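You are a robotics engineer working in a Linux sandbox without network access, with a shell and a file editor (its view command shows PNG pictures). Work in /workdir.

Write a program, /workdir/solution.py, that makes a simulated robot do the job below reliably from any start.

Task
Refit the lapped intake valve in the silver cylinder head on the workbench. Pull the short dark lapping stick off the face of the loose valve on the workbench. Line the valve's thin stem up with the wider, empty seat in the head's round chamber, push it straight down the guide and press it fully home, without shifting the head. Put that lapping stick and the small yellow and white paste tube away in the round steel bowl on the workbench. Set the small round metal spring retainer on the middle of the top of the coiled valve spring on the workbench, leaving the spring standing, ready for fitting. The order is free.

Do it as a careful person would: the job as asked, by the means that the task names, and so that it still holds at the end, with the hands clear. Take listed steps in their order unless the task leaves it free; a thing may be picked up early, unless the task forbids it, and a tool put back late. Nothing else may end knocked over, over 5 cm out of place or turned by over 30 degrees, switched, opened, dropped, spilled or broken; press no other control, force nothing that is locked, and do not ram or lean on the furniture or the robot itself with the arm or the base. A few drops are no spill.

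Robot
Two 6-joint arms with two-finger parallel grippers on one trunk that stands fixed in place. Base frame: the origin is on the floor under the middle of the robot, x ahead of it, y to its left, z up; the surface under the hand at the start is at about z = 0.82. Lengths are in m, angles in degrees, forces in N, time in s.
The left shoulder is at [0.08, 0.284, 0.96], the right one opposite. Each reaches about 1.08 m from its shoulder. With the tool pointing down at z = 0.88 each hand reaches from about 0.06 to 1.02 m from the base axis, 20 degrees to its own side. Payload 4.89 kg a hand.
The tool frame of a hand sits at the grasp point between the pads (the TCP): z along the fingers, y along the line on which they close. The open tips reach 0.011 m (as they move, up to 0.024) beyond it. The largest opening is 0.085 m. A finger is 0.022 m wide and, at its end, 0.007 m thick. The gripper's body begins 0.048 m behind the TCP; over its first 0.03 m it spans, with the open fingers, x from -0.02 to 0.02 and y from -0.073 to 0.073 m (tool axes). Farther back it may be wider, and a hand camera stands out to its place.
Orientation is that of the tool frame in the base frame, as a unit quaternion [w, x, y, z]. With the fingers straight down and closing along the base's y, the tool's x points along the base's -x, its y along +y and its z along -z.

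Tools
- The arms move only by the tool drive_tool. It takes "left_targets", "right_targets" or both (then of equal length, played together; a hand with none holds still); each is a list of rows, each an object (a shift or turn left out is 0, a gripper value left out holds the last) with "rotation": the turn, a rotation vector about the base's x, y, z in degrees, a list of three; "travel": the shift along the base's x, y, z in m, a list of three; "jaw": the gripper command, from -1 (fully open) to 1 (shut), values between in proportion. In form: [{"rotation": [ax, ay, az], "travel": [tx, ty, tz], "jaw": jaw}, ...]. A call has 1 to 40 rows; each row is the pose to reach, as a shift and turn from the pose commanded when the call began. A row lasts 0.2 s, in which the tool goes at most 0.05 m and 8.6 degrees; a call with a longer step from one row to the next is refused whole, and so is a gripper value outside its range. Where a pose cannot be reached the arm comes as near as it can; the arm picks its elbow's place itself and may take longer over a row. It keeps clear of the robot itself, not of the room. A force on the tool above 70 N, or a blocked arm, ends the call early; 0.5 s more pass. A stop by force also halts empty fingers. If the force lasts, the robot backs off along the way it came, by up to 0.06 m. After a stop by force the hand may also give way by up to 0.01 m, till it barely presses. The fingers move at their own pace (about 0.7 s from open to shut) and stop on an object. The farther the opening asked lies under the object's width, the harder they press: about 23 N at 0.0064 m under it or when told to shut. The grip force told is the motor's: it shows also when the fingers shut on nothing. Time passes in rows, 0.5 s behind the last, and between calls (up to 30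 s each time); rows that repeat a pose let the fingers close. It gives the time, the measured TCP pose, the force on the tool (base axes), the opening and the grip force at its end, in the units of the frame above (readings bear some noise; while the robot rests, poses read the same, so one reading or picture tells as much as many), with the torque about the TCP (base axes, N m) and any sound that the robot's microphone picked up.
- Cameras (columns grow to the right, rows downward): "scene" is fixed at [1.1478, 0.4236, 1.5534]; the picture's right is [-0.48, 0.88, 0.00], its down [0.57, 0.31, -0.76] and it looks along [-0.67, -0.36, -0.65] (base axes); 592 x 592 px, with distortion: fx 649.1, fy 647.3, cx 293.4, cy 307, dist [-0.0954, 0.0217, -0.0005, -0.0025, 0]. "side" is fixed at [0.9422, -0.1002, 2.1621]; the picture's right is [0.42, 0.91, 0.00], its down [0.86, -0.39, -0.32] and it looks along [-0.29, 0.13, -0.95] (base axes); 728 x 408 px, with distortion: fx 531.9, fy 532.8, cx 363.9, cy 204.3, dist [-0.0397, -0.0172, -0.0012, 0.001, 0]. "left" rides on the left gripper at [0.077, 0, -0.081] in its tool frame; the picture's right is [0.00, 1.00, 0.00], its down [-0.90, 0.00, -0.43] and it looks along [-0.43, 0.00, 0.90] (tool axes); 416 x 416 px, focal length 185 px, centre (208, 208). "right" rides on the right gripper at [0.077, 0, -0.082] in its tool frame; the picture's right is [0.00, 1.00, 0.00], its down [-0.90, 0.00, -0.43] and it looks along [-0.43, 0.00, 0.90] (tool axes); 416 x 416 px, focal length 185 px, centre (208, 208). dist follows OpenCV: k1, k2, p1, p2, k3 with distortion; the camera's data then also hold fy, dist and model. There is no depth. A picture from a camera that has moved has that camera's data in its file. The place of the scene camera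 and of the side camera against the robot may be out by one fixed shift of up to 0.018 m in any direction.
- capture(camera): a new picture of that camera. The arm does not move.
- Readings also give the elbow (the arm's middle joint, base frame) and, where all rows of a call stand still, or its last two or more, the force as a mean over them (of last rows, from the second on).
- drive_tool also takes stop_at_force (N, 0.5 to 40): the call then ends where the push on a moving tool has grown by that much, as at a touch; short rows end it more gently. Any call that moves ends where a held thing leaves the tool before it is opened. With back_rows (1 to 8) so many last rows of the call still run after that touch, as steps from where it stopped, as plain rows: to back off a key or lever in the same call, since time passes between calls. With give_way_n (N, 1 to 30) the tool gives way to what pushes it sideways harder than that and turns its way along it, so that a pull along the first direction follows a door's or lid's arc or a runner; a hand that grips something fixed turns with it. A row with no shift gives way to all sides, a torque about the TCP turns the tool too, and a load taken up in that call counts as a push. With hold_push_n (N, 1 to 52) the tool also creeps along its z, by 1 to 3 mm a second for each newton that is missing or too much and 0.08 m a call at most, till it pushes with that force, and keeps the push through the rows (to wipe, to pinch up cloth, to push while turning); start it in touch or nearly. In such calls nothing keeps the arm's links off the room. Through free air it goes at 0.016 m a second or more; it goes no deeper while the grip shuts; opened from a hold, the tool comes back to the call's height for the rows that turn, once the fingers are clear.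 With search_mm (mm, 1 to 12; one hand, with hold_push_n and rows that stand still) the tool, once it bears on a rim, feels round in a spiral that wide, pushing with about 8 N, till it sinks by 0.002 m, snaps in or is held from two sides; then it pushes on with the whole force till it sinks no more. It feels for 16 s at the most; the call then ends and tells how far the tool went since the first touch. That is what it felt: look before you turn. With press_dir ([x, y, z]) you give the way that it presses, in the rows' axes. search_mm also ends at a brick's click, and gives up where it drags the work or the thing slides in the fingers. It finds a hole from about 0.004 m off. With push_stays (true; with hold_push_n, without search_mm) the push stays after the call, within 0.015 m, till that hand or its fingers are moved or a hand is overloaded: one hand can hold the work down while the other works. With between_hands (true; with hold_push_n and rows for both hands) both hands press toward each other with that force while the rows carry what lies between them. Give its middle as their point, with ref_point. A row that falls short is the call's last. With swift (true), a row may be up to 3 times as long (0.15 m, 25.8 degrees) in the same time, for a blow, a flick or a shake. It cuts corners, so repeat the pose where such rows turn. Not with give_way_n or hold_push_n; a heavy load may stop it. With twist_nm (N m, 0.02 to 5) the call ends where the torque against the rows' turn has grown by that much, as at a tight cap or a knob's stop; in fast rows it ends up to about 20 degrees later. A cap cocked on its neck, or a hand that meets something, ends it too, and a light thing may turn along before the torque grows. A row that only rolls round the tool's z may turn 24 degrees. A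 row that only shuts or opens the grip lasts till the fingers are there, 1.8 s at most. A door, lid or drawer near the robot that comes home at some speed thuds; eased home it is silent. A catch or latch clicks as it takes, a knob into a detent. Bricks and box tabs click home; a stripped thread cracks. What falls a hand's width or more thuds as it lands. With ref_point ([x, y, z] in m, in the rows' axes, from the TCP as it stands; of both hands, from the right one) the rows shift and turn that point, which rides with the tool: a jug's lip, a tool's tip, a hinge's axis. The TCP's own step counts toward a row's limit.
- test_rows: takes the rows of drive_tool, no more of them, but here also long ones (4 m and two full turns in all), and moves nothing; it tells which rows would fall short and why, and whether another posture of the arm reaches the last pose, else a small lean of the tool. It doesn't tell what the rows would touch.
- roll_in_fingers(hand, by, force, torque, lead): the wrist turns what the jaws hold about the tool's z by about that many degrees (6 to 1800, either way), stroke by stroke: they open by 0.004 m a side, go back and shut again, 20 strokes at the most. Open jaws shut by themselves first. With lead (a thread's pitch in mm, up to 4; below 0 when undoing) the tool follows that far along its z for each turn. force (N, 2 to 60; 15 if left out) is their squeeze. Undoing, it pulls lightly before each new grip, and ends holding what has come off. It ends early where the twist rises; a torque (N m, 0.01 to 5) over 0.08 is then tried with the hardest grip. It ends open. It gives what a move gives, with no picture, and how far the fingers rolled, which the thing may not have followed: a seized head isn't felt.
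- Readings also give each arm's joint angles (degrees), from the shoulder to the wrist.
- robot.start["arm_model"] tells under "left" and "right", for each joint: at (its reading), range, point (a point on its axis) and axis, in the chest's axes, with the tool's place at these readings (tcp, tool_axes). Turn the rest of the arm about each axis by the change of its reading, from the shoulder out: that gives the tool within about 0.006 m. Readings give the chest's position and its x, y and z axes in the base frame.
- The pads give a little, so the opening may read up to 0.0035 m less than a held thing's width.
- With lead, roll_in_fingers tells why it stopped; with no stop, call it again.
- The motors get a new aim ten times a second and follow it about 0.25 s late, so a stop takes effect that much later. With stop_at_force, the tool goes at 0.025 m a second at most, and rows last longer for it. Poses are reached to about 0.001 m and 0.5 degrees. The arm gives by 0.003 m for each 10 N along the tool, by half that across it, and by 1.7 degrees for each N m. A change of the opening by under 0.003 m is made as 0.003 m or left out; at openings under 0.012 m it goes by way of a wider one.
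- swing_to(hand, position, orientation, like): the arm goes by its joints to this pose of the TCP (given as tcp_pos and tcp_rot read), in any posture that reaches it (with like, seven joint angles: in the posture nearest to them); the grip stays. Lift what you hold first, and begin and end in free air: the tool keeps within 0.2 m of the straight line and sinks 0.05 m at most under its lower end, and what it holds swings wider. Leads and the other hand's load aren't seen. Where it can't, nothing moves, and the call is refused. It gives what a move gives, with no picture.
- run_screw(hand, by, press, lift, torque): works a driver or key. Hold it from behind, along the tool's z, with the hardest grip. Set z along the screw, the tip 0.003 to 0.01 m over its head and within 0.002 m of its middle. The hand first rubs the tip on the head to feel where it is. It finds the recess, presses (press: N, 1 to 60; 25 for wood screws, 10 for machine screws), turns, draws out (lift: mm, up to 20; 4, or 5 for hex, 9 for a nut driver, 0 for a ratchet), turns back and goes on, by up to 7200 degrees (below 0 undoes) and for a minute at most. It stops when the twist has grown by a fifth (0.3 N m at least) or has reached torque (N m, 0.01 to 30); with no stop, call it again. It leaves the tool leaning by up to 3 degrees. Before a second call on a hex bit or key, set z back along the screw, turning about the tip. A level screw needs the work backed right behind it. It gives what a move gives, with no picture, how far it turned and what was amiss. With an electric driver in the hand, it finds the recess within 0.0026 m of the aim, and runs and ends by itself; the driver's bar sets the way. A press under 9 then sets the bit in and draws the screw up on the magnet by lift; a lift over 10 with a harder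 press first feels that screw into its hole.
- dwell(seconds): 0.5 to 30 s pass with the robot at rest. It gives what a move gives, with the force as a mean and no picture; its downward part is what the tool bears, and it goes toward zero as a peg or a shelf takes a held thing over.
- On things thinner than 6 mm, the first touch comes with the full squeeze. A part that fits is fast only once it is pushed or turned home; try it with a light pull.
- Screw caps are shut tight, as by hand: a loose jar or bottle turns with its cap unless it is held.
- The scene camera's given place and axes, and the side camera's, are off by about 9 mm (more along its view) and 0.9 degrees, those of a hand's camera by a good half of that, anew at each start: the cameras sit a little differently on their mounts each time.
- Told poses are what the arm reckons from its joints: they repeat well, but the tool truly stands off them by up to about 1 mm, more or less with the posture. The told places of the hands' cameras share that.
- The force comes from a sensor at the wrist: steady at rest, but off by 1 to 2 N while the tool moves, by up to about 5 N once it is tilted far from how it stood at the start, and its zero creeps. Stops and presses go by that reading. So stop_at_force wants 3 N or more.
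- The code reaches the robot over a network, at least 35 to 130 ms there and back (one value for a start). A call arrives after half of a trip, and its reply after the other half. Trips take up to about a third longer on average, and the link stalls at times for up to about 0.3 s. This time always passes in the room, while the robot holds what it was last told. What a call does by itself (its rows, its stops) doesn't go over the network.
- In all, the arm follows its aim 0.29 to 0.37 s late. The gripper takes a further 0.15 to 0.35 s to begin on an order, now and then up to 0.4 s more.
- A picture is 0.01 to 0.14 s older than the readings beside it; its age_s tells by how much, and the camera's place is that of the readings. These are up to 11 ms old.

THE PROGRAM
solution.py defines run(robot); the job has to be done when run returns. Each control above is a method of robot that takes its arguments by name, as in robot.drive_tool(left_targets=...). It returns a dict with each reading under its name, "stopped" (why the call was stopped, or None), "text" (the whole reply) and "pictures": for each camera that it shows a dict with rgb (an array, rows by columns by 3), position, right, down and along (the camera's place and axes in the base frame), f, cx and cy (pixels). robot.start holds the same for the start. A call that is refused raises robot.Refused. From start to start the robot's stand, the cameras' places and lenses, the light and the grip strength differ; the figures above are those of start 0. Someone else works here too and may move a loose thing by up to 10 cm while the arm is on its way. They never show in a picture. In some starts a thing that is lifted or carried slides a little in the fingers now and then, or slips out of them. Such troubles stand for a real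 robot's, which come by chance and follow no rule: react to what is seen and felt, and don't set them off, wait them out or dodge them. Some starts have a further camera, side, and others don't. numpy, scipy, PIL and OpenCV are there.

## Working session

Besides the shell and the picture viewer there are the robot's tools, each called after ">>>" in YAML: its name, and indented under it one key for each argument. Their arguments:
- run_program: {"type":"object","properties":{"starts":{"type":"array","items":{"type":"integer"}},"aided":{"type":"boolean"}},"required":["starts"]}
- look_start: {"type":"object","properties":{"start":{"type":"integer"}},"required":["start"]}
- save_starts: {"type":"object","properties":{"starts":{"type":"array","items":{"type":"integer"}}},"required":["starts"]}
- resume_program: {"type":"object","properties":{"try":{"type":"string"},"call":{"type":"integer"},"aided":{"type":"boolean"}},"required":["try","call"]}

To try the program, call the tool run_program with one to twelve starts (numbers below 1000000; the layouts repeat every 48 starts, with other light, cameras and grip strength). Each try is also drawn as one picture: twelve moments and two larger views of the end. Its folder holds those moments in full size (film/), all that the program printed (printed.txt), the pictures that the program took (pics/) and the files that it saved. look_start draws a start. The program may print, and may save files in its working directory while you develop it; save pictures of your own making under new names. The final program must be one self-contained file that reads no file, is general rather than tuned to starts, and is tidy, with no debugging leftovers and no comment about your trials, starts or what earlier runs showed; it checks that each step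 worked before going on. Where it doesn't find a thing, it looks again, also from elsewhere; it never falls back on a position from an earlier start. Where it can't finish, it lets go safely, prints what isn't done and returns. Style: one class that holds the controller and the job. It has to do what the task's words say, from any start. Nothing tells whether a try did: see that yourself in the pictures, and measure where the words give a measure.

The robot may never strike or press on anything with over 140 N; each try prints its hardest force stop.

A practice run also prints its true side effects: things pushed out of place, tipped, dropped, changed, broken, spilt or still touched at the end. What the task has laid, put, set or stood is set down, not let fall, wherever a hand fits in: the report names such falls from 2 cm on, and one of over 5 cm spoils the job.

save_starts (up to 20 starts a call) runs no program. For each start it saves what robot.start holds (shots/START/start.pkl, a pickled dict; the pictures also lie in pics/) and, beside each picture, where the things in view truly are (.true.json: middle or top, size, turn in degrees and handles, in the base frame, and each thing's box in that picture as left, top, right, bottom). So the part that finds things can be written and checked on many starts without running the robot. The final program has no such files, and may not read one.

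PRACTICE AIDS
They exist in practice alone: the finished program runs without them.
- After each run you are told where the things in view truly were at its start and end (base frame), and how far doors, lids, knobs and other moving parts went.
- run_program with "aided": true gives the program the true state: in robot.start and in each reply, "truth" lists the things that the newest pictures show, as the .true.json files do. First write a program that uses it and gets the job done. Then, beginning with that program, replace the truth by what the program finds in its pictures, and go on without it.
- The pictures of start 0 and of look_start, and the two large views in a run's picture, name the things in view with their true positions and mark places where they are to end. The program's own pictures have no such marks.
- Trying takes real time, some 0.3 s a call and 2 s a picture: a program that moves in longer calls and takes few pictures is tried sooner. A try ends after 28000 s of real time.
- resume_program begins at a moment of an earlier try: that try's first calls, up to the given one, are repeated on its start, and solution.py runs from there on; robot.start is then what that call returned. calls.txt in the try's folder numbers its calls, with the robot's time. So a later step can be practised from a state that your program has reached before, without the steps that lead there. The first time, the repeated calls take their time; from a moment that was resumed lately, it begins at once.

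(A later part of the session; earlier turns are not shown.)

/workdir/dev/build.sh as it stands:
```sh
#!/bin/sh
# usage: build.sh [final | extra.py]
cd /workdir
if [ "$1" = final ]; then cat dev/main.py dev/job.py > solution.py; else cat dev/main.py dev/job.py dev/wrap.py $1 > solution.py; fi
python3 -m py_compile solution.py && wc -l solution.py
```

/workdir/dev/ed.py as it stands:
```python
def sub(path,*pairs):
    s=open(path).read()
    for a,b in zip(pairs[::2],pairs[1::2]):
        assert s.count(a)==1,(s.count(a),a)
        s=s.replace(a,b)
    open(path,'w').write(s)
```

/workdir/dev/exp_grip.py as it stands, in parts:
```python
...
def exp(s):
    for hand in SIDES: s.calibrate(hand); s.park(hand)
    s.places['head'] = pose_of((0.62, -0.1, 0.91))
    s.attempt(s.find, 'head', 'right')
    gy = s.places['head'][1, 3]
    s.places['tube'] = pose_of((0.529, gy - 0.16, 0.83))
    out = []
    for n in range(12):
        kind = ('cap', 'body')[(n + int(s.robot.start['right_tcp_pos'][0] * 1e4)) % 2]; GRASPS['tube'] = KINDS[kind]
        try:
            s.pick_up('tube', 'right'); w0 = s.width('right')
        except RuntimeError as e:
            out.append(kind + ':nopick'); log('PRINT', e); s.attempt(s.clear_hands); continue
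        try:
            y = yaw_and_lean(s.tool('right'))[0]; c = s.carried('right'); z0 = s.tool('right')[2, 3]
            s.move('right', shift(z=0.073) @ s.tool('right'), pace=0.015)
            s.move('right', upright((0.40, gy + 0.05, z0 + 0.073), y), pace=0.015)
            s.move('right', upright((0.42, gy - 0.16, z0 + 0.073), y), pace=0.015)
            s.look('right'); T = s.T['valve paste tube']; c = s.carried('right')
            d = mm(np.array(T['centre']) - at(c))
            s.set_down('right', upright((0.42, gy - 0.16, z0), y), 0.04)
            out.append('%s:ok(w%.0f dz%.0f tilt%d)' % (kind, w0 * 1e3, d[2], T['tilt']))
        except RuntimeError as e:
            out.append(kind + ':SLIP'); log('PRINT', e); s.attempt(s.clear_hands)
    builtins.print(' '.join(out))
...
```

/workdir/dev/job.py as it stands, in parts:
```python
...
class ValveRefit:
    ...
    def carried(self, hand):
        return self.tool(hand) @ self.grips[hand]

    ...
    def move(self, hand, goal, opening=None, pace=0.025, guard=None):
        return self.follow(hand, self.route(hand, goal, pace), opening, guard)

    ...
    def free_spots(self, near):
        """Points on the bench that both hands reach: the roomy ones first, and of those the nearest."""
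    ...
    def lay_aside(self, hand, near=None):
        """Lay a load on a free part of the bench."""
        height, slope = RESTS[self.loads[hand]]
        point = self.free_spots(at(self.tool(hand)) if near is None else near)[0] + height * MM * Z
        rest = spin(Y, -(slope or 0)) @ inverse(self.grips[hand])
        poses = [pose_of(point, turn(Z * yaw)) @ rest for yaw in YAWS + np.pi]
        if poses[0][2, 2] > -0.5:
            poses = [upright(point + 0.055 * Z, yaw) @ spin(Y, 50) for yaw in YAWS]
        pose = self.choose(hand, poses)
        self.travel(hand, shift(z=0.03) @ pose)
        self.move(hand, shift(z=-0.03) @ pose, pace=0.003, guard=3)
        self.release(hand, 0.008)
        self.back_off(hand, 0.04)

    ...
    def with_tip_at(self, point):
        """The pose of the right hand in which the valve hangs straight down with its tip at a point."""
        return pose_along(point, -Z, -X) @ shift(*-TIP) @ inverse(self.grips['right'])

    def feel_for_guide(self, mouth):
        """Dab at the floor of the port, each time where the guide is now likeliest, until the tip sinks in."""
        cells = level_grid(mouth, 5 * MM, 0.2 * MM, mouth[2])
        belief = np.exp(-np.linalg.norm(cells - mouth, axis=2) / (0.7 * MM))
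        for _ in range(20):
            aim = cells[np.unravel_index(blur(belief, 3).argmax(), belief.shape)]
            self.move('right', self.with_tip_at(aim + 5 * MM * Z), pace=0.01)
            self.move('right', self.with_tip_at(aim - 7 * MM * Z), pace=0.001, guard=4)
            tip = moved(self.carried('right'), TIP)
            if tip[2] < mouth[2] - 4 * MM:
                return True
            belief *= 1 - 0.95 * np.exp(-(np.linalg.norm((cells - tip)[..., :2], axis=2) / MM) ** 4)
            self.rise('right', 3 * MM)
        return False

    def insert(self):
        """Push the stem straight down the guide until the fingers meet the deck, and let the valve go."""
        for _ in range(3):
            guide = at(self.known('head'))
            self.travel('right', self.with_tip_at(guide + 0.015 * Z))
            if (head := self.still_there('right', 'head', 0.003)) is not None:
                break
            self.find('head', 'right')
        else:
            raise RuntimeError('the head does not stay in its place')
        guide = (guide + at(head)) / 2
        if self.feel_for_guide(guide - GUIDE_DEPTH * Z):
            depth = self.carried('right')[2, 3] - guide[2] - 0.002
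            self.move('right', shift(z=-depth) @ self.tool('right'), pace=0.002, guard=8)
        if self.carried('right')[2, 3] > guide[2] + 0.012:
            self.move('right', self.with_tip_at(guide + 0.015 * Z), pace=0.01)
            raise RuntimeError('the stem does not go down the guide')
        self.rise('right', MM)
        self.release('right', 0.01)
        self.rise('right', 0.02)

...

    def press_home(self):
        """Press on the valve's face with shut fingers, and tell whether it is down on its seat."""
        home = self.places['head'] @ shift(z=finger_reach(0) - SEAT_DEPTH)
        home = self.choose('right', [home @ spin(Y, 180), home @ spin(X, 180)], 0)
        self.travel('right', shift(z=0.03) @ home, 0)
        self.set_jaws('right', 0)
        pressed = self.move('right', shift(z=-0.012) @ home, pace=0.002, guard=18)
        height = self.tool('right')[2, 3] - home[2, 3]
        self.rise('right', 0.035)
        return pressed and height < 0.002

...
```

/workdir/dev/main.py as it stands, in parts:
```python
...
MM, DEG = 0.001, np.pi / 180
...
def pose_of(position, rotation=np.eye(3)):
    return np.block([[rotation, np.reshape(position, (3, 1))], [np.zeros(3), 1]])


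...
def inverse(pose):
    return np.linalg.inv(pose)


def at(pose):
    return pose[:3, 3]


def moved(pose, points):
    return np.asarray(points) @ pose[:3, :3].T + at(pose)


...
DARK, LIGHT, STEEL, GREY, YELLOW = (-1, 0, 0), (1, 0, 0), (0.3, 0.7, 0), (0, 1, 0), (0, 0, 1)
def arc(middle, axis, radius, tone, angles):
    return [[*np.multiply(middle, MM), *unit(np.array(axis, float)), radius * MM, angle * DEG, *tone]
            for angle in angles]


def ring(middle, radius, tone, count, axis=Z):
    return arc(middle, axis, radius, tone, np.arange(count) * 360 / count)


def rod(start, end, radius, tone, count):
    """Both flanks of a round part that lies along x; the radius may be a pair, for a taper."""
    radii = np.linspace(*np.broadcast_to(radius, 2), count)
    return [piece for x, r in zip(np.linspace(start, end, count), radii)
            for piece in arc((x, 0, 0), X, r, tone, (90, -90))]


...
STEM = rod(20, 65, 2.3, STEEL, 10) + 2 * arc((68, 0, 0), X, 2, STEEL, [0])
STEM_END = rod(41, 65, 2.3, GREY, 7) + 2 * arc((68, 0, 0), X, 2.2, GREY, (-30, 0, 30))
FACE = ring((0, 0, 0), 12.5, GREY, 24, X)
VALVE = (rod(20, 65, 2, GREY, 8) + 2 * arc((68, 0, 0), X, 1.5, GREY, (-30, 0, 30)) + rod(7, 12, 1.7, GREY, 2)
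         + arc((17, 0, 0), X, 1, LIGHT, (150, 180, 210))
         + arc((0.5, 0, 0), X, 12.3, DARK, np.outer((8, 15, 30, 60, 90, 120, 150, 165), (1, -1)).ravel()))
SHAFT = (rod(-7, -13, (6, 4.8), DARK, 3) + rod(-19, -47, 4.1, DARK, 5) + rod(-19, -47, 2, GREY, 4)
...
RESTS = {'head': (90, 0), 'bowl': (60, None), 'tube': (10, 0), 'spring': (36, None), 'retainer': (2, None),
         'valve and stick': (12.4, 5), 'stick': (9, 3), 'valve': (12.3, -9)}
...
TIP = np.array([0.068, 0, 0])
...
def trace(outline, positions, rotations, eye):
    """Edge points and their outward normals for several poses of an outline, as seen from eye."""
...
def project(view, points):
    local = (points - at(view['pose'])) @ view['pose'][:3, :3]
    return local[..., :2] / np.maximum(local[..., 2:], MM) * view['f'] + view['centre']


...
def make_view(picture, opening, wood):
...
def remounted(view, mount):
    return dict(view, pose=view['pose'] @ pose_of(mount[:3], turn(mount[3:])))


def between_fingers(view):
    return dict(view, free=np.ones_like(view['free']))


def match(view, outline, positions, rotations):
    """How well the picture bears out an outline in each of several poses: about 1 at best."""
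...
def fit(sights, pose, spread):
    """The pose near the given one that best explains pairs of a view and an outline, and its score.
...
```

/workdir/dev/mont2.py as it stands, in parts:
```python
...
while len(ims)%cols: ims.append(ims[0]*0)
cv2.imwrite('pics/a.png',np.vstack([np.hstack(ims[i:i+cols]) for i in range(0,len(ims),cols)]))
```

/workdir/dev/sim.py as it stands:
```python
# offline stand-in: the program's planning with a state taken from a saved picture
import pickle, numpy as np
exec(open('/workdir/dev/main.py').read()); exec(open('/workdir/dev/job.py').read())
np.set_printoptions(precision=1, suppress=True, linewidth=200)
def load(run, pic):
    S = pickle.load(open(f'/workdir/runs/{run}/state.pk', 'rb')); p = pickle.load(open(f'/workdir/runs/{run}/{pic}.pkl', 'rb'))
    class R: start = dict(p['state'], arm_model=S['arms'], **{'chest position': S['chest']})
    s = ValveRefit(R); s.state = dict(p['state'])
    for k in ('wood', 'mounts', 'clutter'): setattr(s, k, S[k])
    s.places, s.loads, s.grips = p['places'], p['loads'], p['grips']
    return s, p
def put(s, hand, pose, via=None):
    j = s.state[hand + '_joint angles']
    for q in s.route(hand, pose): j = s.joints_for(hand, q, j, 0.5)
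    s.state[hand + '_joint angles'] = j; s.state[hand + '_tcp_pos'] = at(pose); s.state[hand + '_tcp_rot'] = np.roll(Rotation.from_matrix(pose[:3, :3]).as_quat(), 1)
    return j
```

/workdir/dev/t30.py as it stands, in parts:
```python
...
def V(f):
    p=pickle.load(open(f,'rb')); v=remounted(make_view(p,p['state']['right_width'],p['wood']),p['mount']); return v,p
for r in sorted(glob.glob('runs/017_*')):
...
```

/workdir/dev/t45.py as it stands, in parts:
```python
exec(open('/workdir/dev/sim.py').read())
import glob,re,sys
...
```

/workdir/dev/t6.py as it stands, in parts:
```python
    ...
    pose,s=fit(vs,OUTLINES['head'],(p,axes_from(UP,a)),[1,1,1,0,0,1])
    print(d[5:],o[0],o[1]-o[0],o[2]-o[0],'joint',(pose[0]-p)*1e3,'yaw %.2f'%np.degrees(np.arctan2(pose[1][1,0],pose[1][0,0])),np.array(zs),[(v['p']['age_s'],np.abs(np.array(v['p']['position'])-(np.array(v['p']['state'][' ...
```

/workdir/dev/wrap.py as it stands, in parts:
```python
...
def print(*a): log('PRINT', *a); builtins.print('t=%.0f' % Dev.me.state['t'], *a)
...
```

```bash
cd /workdir; cat > dev/t46.py <<'E'
import glob,re,sys,os
exec(open('/workdir/dev/sim.py').read())
res=[]
for f in sorted(glob.glob('runs/*/log.txt')):
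    L=open(f).read().split('\n')
    for i,l in enumerate(L):
        if l.startswith('insert'):
            n=0; pic=None
            for m in L[i+1:]:
                if 'pic ' in m and pic is None: pic=m.split()[1]
                if 'feel_for_guide' in m and 'TOUCH' in m: n+=1
                if m.startswith(('PRINT','press_home','seated','INJECT')): break
            if pic: res.append((f.split('/')[1],pic,n))
ims=[]; data=[]
for run,pic,n in res:
    try: p=pickle.load(open(f'runs/{run}/{pic}.pkl','rb'))
    except Exception: continue
    if 'grips' not in p or 'right' not in p['grips'] or 'mount' not in p or p['cam']!='right': continue
    st=p['state']
    tool=pose_of(st['right_tcp_pos'],Rotation.from_quat(np.roll(st['right_tcp_rot'],-1)).as_matrix())
    view=between_fingers(remounted(make_view(p,st['right_width'],p['wood']),p['mount']))
    valve=tool@p['grips']['right']
    data.append((run,pic,n,view,tool,valve))
    im=cv2.resize(p['rgb'][190:280,178:238,::-1],None,fx=3,fy=3,interpolation=cv2.INTER_CUBIC)
    pts,_=trace(np.array(STEM+FACE),at(valve)[None],valve[None,:3,:3],at(view['pose']))
    for u,v in project(view,pts)[0]: cv2.circle(im,(int((u-178+.5)*3),int((v-190+.5)*3)),0,(0,0,255),1)
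    cv2.putText(im,f'{run[:3]}/{run[9:]} {n}',(2,12),0,0.4,(0,255,255),1); ims.append(im)
pickle.dump(data,open('dev/inserts.pk','wb'))
print(len(ims))
while len(ims)%8: ims.append(ims[0]*0)
cv2.imwrite('pics/a.png',np.vstack([np.hstack(ims[i:i+8]) for i in range(0,len(ims),8)]))
E
python3 dev/t46.py
```

```text
35
```

View /workdir/pics/a.png

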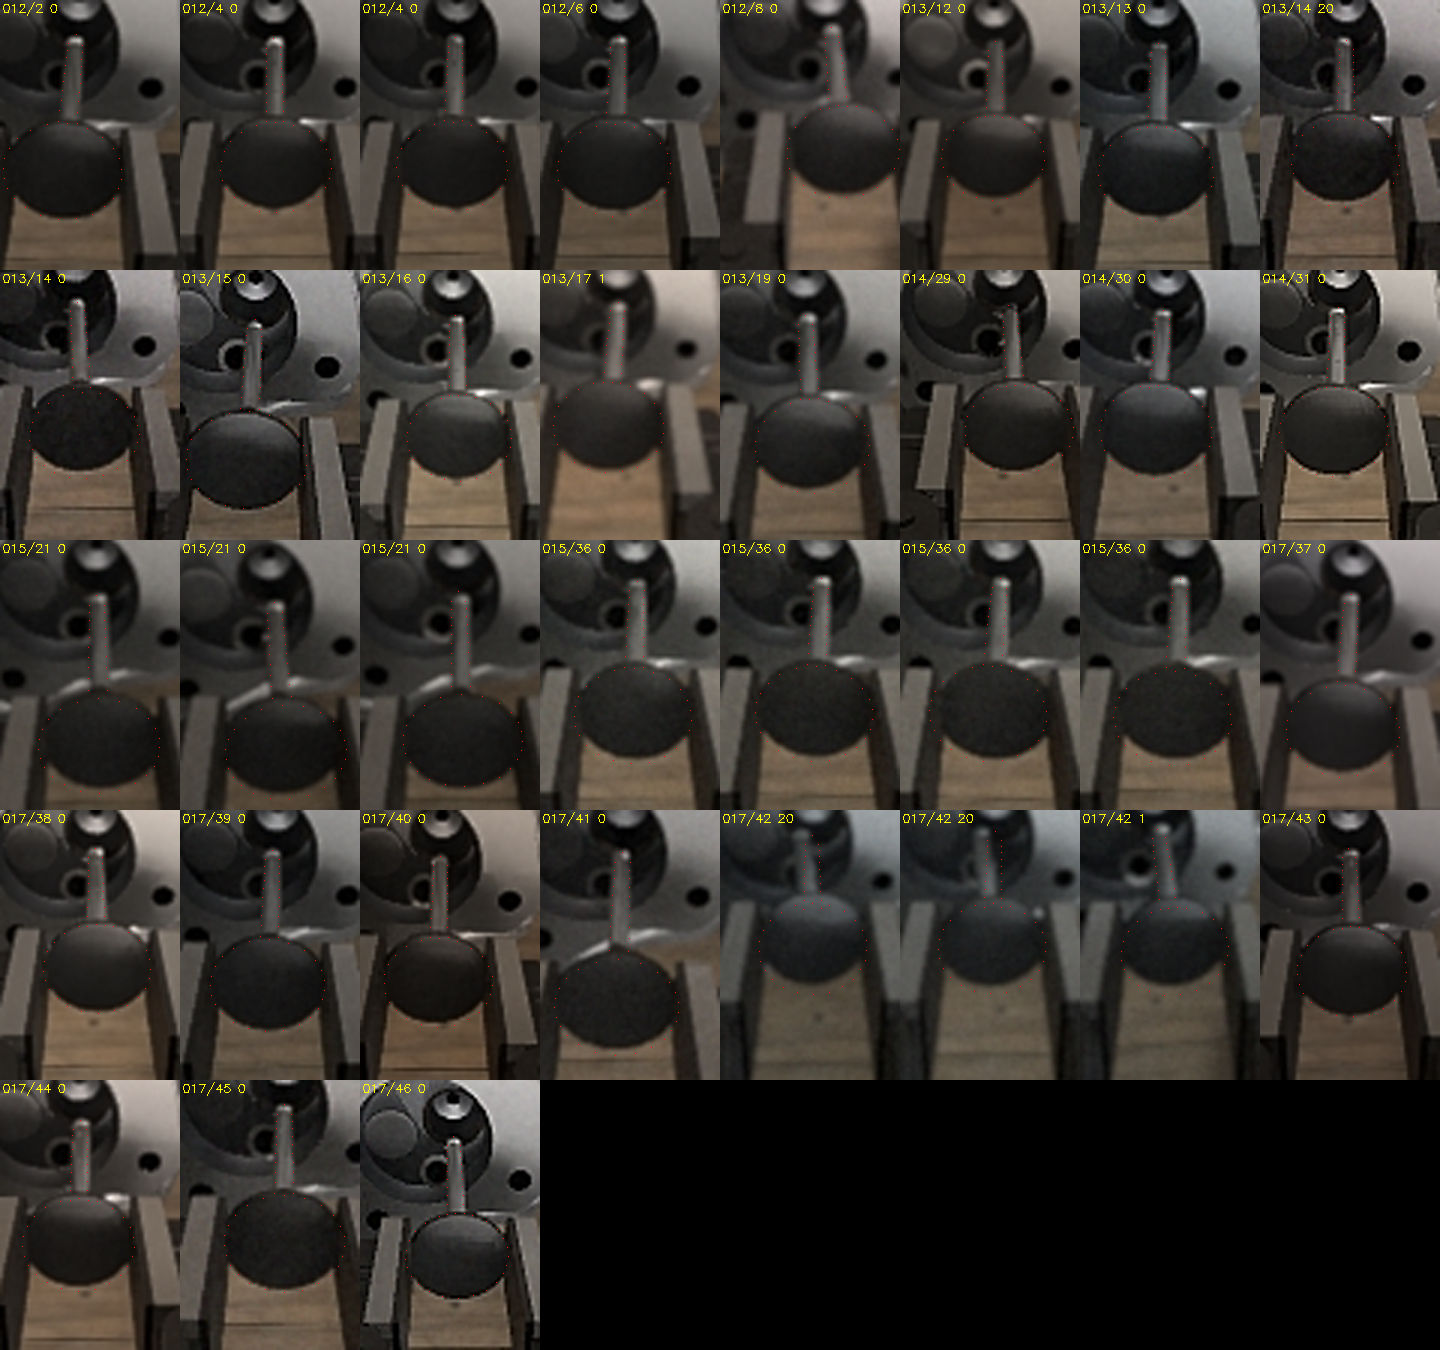

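```bash
cd /workdir; cat > dev/t47.py <<'E'
exec(open('/workdir/dev/sim.py').read())
data=pickle.load(open('dev/inserts.pk','rb'))
HELD = (rod(42, 66, 2.3, LIGHT, 8) + 2 * arc((68, 0, 0), X, 2.2, LIGHT, (-30, 0, 30))
        + ring((0, 0, 0), 12.5, DARK, 24, X))
for run,pic,n,view,tool,valve in data:
    out=[]
    for sp in ((1.5,0.5,1.5,0,4,4),(0,0,0,0,4,4)):
        p,s=fit([(view,HELD)],valve,sp)
        d=moved(inverse(tool)@p,[(0,0,0),TIP])-moved(inverse(tool)@valve,[(0,0,0),TIP])
        out.append('%.2f face %s tip %s'%(s,d[0]*1e3,d[1]*1e3))
    s0=match(view,np.array(HELD),at(valve)[None],valve[None,:3,:3])[0]
    print(run[:3],run[9:],pic,n,'%.2f'%s0,' | '.join(out))
E
python3 dev/t47.py
```

```text
012 2 099 0 0.61 0.80 face [ 1.2  0.6 -0.5] tip [-0.6  0.1 -0.5] | 0.65 face [0. 0. 0.] tip [-0.9  0.2 -0. ]
012 4 132 0 0.44 0.74 face [ 2.  -0.5 -0.4] tip [ 0.7  0.9 -0.4] | 0.52 face [0. 0. 0.] tip [ 0.8  0.8 -0. ]
012 4 136 0 0.61 0.84 face [ 1.5  0.4 -0.2] tip [ 0.8 -0.  -0.2] | 0.66 face [0. 0. 0.] tip [ 0.9  0.1 -0. ]
012 6 127 0 0.38 0.77 face [ 2.2 -0.  -0. ] tip [ 0.6  0.8 -0.1] | 0.50 face [0. 0. 0.] tip [12.8  0.8 -1.2]
012 8 086 0 0.46 0.70 face [1.2 0.7 0.1] tip [0.8 0.7 0.1] | 0.57 face [0. 0. 0.] tip [ 1.1  1.  -0. ]
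013 12 039 0 0.41 0.61 face [ 1.5  0.4 -0.5] tip [ 0.6  0.8 -0.5] | 0.47 face [0. 0. 0.] tip [ 0.6  0.9 -0. ]
013 13 039 0 0.47 0.82 face [ 1.7 -0.2  0.1] tip [0.  0.8 0.1] | 0.52 face [0. 0. 0.] tip [0.4 0.8 0. ]
013 14 039 20 0.41 0.83 face [ 1.7 -0.8  0.6] tip [ 0.7 -0.9  0.5] | 0.58 face [0. 0. 0.] tip [ 1. -1. -0.]
013 14 043 0 0.44 0.89 face [ 1.1 -0.7  1.8] tip [ 0.3 -0.1  1.9] | 0.51 face [0. 0. 0.] tip [ 1.1 -0.2 -0.1]
013 15 040 0 0.51 0.81 face [ 1.7 -0.5 -1.7] tip [-0.3  0.1 -1.8] | 0.62 face [0. 0. 0.] tip [-1.2 -0.  -0. ]
013 16 039 0 0.54 0.76 face [ 1.6 -0.7 -0.4] tip [-0.2  0.7 -0.5] | 0.57 face [0. 0. 0.] tip [-0.2  0.7  0. ]
013 17 042 1 0.64 0.76 face [0.7 0.1 0.4] tip [-0.5  0.7  0.4] | 0.67 face [0. 0. 0.] tip [-0.3  0.7 -0. ]
013 19 040 0 0.40 0.75 face [ 1.5 -0.9  0.1] tip [0.5 1.3 0.1] | 0.50 face [0. 0. 0.] tip [0.7 1.1 0. ]
014 29 035 0 0.44 0.73 face [ 1.5 -0.9  0.3] tip [-2.2  0.7  0.1] | 0.48 face [0. 0. 0.] tip [ 0.8  0.4 -0. ]
014 30 035 0 0.52 0.74 face [ 1.8 -0.2 -0.3] tip [ 0.1  0.2 -0.4] | 0.53 face [0. 0. 0.] tip [0.3 0.1 0. ]
014 31 047 0 0.59 0.87 face [ 1.8  0.2 -0.8] tip [ 0.1 -0.5 -0.9] | 0.61 face [0. 0. 0.] tip [-0.2 -0.4  0. ]
015 21 035 0 0.36 0.73 face [1.7 0.7 0.3] tip [0.2 1.2 0.3] | 0.47 face [0. 0. 0.] tip [ 0.5  1.3 -0. ]
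015 21 046 0 0.45 0.71 face [ 2.4 -0.7 -0.1] tip [ 0.5  0.5 -0.1] | 0.48 face [0. 0. 0.] tip [0.8 0.4 0. ]
015 21 057 0 0.52 0.73 face [ 1.2  0.1 -1.1] tip [-0.8  1.6 -1.1] | 0.70 face [0. 0. 0.] tip [-1.4  1.7 -0. ]
015 36 035 0 0.50 0.84 face [0.8 0.6 0.9] tip [0.2 0.6 0.9] | 0.57 face [0. 0. 0.] tip [ 0.6  0.7 -0. ]
015 36 046 0 0.47 0.83 face [1.1 0.3 0.7] tip [-0.   0.9  0.7] | 0.55 face [0. 0. 0.] tip [ 0.6  0.8 -0. ]
015 36 057 0 0.51 0.84 face [0.5 1.4 0.5] tip [-0.4  0.9  0.5] | 0.62 face [0. 0. 0.] tip [-0.1  1.2 -0.1]
015 36 068 0 0.44 0.83 face [1.2 0.7 1.1] tip [0.2 0.5 1.1] | 0.52 face [0. 0. 0.] tip [ 1.   0.5 -0. ]
017 37 045 0 0.48 0.80 face [ 1.8 -0.2  0.3] tip [ 0.3 -0.   0.2] | 0.50 face [0. 0. 0.] tip [ 0.8 -0.1  0. ]
017 38 039 0 0.49 0.68 face [ 1.7  0.1 -0.9] tip [ 0.6  0.7 -0.9] | 0.56 face [0. 0. 0.] tip [ 0.3  0.7 -0. ]
017 39 053 0 0.61 0.86 face [ 1.7  0.1 -0.8] tip [ 0.3  0.5 -0.8] | 0.62 face [0. 0. 0.] tip [ 0.2  0.3 -0. ]
017 40 039 0 0.52 0.90 face [ 1.8 -0.6 -0. ] tip [ 0.4 -0.4 -0. ] | 0.56 face [0. 0. 0.] tip [ 0.4 -0.5 -0. ]
017 41 039 0 0.48 0.80 face [ 2.  -0.1  0.1] tip [ 0.6 -0.1  0.2] | 0.52 face [0. 0. 0.] tip [ 1.1 -0.2 -0. ]
017 42 046 20 0.07 0.59 face [ 5.1  0.4 -1.7] tip [ 2.9 -3.6 -2. ] | 0.38 face [0. 0. 0.] tip [ 2.4 -3.4 -0.1]
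017 42 058 20 -0.01 0.67 face [2.2 0.2 0.5] tip [ 1.2 -4.5  0.4] | 0.50 face [0. 0. 0.] tip [ 1.5 -4.5 -0.1]
017 42 062 1 0.24 0.67 face [ 2.7 -0.1  0.8] tip [1.2 1.3 0.9] | 0.44 face [0. 0. 0.] tip [1.8 1.3 0. ]
017 43 039 0 0.49 0.77 face [ 1.7  0.  -1.1] tip [-0.1  0.7 -1.1] | 0.57 face [0. 0. 0.] tip [-0.6  0.8 -0. ]
017 44 039 0 0.44 0.79 face [1.7 0.1 0.1] tip [0.3 0.8 0. ] | 0.54 face [0. 0. 0.] tip [0.4 0.8 0. ]
017 45 039 0 0.67 0.90 face [ 1.4 -0.2 -0.2] tip [-0.1 -0.2 -0.2] | 0.67 face [0. 0. 0.] tip [ 0.1 -0.3  0. ]
017 46 039 0 0.61 0.83 face [ 1.4  0.4 -1.2] tip [-0.2  0.2 -1.3] | 0.69 face [0. 0. 0.] tip [-0.9  0.4 -0. ]
```

```bash
cd /workdir; cat > dev/t47.py <<'E'
exec(open('/workdir/dev/sim.py').read())
data=pickle.load(open('dev/inserts.pk','rb'))
for back in (0,-1.5,-2.5):
  for sp in ((1.5,0.5,1.5,0,4,4),(1,0.5,1,0,3,3)):
    HELD = (rod(42, 66, 2.3, LIGHT, 8) + 2 * arc((68, 0, 0), X, 2.2, LIGHT, (-30, 0, 30)) + ring((back, 0, 0), 12.5, DARK, 24, X))
    R=[]
    for run,pic,n,view,tool,valve in data:
        p,s=fit([(view,HELD)],valve,sp)
        d=moved(inverse(tool)@p,[(0,0,0),TIP])-moved(inverse(tool)@valve,[(0,0,0),TIP])
        R.append([n,s*10,*d[0]*1e3,*d[1]*1e3])
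    R=np.array(R); g=R[R[:,0]<5]
    print(back,sp,'mean',g[:,1:].mean(0),'sd',g[:,1:].std(0),'max tip',np.sort(np.linalg.norm(g[:,5:7],axis=1))[-3:],'min s',g[:,1].min().round(1))
    print(R[R[:,0]>5][:,1:])
E
python3 dev/t47.py
```

```text
0 (1.5, 0.5, 1.5, 0, 4, 4) mean [ 7.8  1.6  0.  -0.1  0.1  0.5 -0.1] sd [0.7 0.5 0.5 0.7 0.6 0.5 0.8] max tip [1.7 1.8 2.3] min s 6.1
[[ 8.3  1.7 -0.8  0.6  0.7 -0.9  0.5]
 [ 5.9  5.1  0.4 -1.7  2.9 -3.6 -2. ]
 [ 6.7  2.2  0.2  0.5  1.2 -4.5  0.4]]
0 (1, 0.5, 1, 0, 3, 3) mean [7.8 1.5 0.  0.  0.1 0.5 0. ] sd [0.7 0.4 0.5 0.7 0.6 0.5 0.7] max tip [1.6 1.9 2.2] min s 6.1
[[ 8.3  1.6 -0.8  0.6  0.7 -0.9  0.6]
 [ 5.6  4.1  0.4 -0.4  2.4 -3.5 -0.6]
 [ 6.7  2.   0.1  0.7  1.1 -4.5  0.6]]
-1.5 (1.5, 0.5, 1.5, 0, 4, 4) mean [ 7.8  1.5  0.   1.4 -0.5  0.5  1.4] sd [0.7 0.5 0.5 0.8 0.6 0.5 0.8] max tip [1.5 2.2 2.8] min s 6.1
[[ 8.3  1.6 -0.8  2.1  0.1 -0.8  2. ]
 [ 5.9  5.2  0.4 -0.5  2.4 -3.6 -0.8]
 [ 6.7  2.4  0.1  1.7  0.6 -4.5  1.5]]
-1.5 (1, 0.5, 1, 0, 3, 3) mean [ 7.8  1.5  0.   1.4 -0.5  0.5  1.3] sd [0.7 0.4 0.5 0.6 0.6 0.5 0.6] max tip [1.4 2.2 2.7] min s 6.1
[[ 8.3  1.7 -0.8  1.9  0.1 -0.9  1.8]
 [ 5.6 -0.9  2.6 -0.3  2.4 -3.7 -0.6]
 [ 6.7  2.3  0.1  1.5  0.7 -4.5  1.4]]
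-2.5 (1.5, 0.5, 1.5, 0, 4, 4) mean [ 7.8  1.5  0.1  2.4 -1.   0.6  2.4] sd [0.7 0.5 0.5 0.8 0.6 0.5 0.8] max tip [1.9 2.5 3.2] min s 6.1
[[ 8.3  1.6 -0.8  3.  -0.4 -0.8  3. ]
 [ 5.5 -0.9  2.4  0.3  2.1 -3.7 -0. ]
 [ 6.7  2.5  0.   2.4  0.4 -4.6  2.2]]
-2.5 (1, 0.5, 1, 0, 3, 3) mean [ 7.8  1.6  0.1  2.2 -0.8  0.6  2.2] sd [0.7 0.4 0.6 0.6 0.6 0.5 0.7] max tip [1.7 2.4 3.1] min s 6.1
[[ 8.3  1.8 -0.8  2.7 -0.2 -0.8  2.7]
 [ 5.6 -0.6  2.5 -0.1  2.3 -3.8 -0.4]
 [ 6.7  2.4  0.   2.4  0.4 -4.5  2.2]]
```

```bash
cd /workdir/dev; python3 - <<'E'
from ed import sub
sub('main.py',
"""FACE = ring((0, 0, 0), 12.5, GREY, 24, X)
""","""FACE = ring((0, 0, 0), 12.5, GREY, 24, X)
HANGING = (rod(42, 66, 2.3, LIGHT, 8) + 2 * arc((68, 0, 0), X, 2.2, LIGHT, (-30, 0, 30))
           + ring((0, 0, 0), 12.5, DARK, 24, X))
""")
sub('job.py',
'''        """Lay a load on a free part of the bench."""
        height, slope = RESTS[self.loads[hand]]
        point = self.free_spots(at(self.tool(hand)) if near is None else near)[0] + height * MM * Z
''','''        """Lay a load on a free part of the bench; the valve only where the left hand can take it up."""
        height, slope = RESTS[self.loads[hand]]
        spots = self.free_spots(at(self.tool(hand)) if near is None else near)
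        point = (spots[spots[:, 1] > -0.15] if 'valve' in self.loads[hand] else spots)[0] + height * MM * Z
''',
'''    def feel_for_guide(self, mouth):
        """Dab at the floor of the port, each time where the guide is now likeliest, until the tip sinks in."""
''','''    def allow_for_sliding(self):
        """If the last view shows that the valve has shifted in the right hand, note how it sits now."""
        valve = self.carried('right')
        seen, score = fit([(between_fingers(self.view), HANGING)], valve, (1.5, 0.5, 1.5, 0, 4, 4))
        if score > 0.5 and np.linalg.norm(moved(inverse(valve) @ seen, TIP)[1:]) > 2.5 * MM:
            self.grips['right'] = inverse(self.tool('right')) @ seen

    def feel_for_guide(self, mouth):
        """Dab at the floor of the port, each time where the guide is now likeliest, until the tip sinks in."""
        if self.move('right', self.with_tip_at(mouth + 5 * MM * Z), pace=0.004, guard=4):
            return False
''',
'''        guide = (guide + at(head)) / 2
        if self.feel''','''        guide = (guide + at(head)) / 2
        self.allow_for_sliding()
        self.move('right', self.with_tip_at(guide + 0.015 * Z))
        if self.feel''')
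E
cd ..; dev/build.sh; awk 'length>120' dev/main.py dev/job.py; ls runs/025_start4807/pics | grep png | tr '\n' ' '
```

```text
1400 solution.py
000_left.png 000_right.png 000_scene.png 000_side.png 003_left.png 008_left.png 012_left.png 016_left.png 021_right.png 025_right.png 029_right.png 033_right.png 039_right.png 043_right.png 050_right.png 057_right.png 062_right.png 066_right.png 071_left.png 075_left.png 080_left.png 085_left.png 091_left.png 096_left.png 102_right.png 106_right.png 113_left.png 116_left.png 123_right.png 129_right.png 137_right.png 146_right.png 153_left.png 158_left.png 169_right.png 178_right.png 187_right.png 195_left.png 199_right.png 202_right.png 210_left.png 214_left.png 219_left.png 230_right.png 236_left.png 242_left.png 252_left.png 256_left.png 265_left.png 278_right.png 285_left.png 289_left.png 297_left.png 301_right.png 304_right.png 311_left.png 316_left.png 320_left.png 329_right.png 336_left.png 339_left.png 342_left.png 352_right.png 358_left.png 361_left.png 369_left.png 373_right.png 376_right.png 383_left.png 387_left.png 392_left.png 401_right.png 407_left.png 411_left.png 414_left.png 421_left.png 425_right.png 428_right.png 435_left.png 440_left.png 444_left.png 451_right.png 468_right.png 474_left.png 477_left.png 482_left.png 485_left.png 492_left.png 500_left.png 
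```

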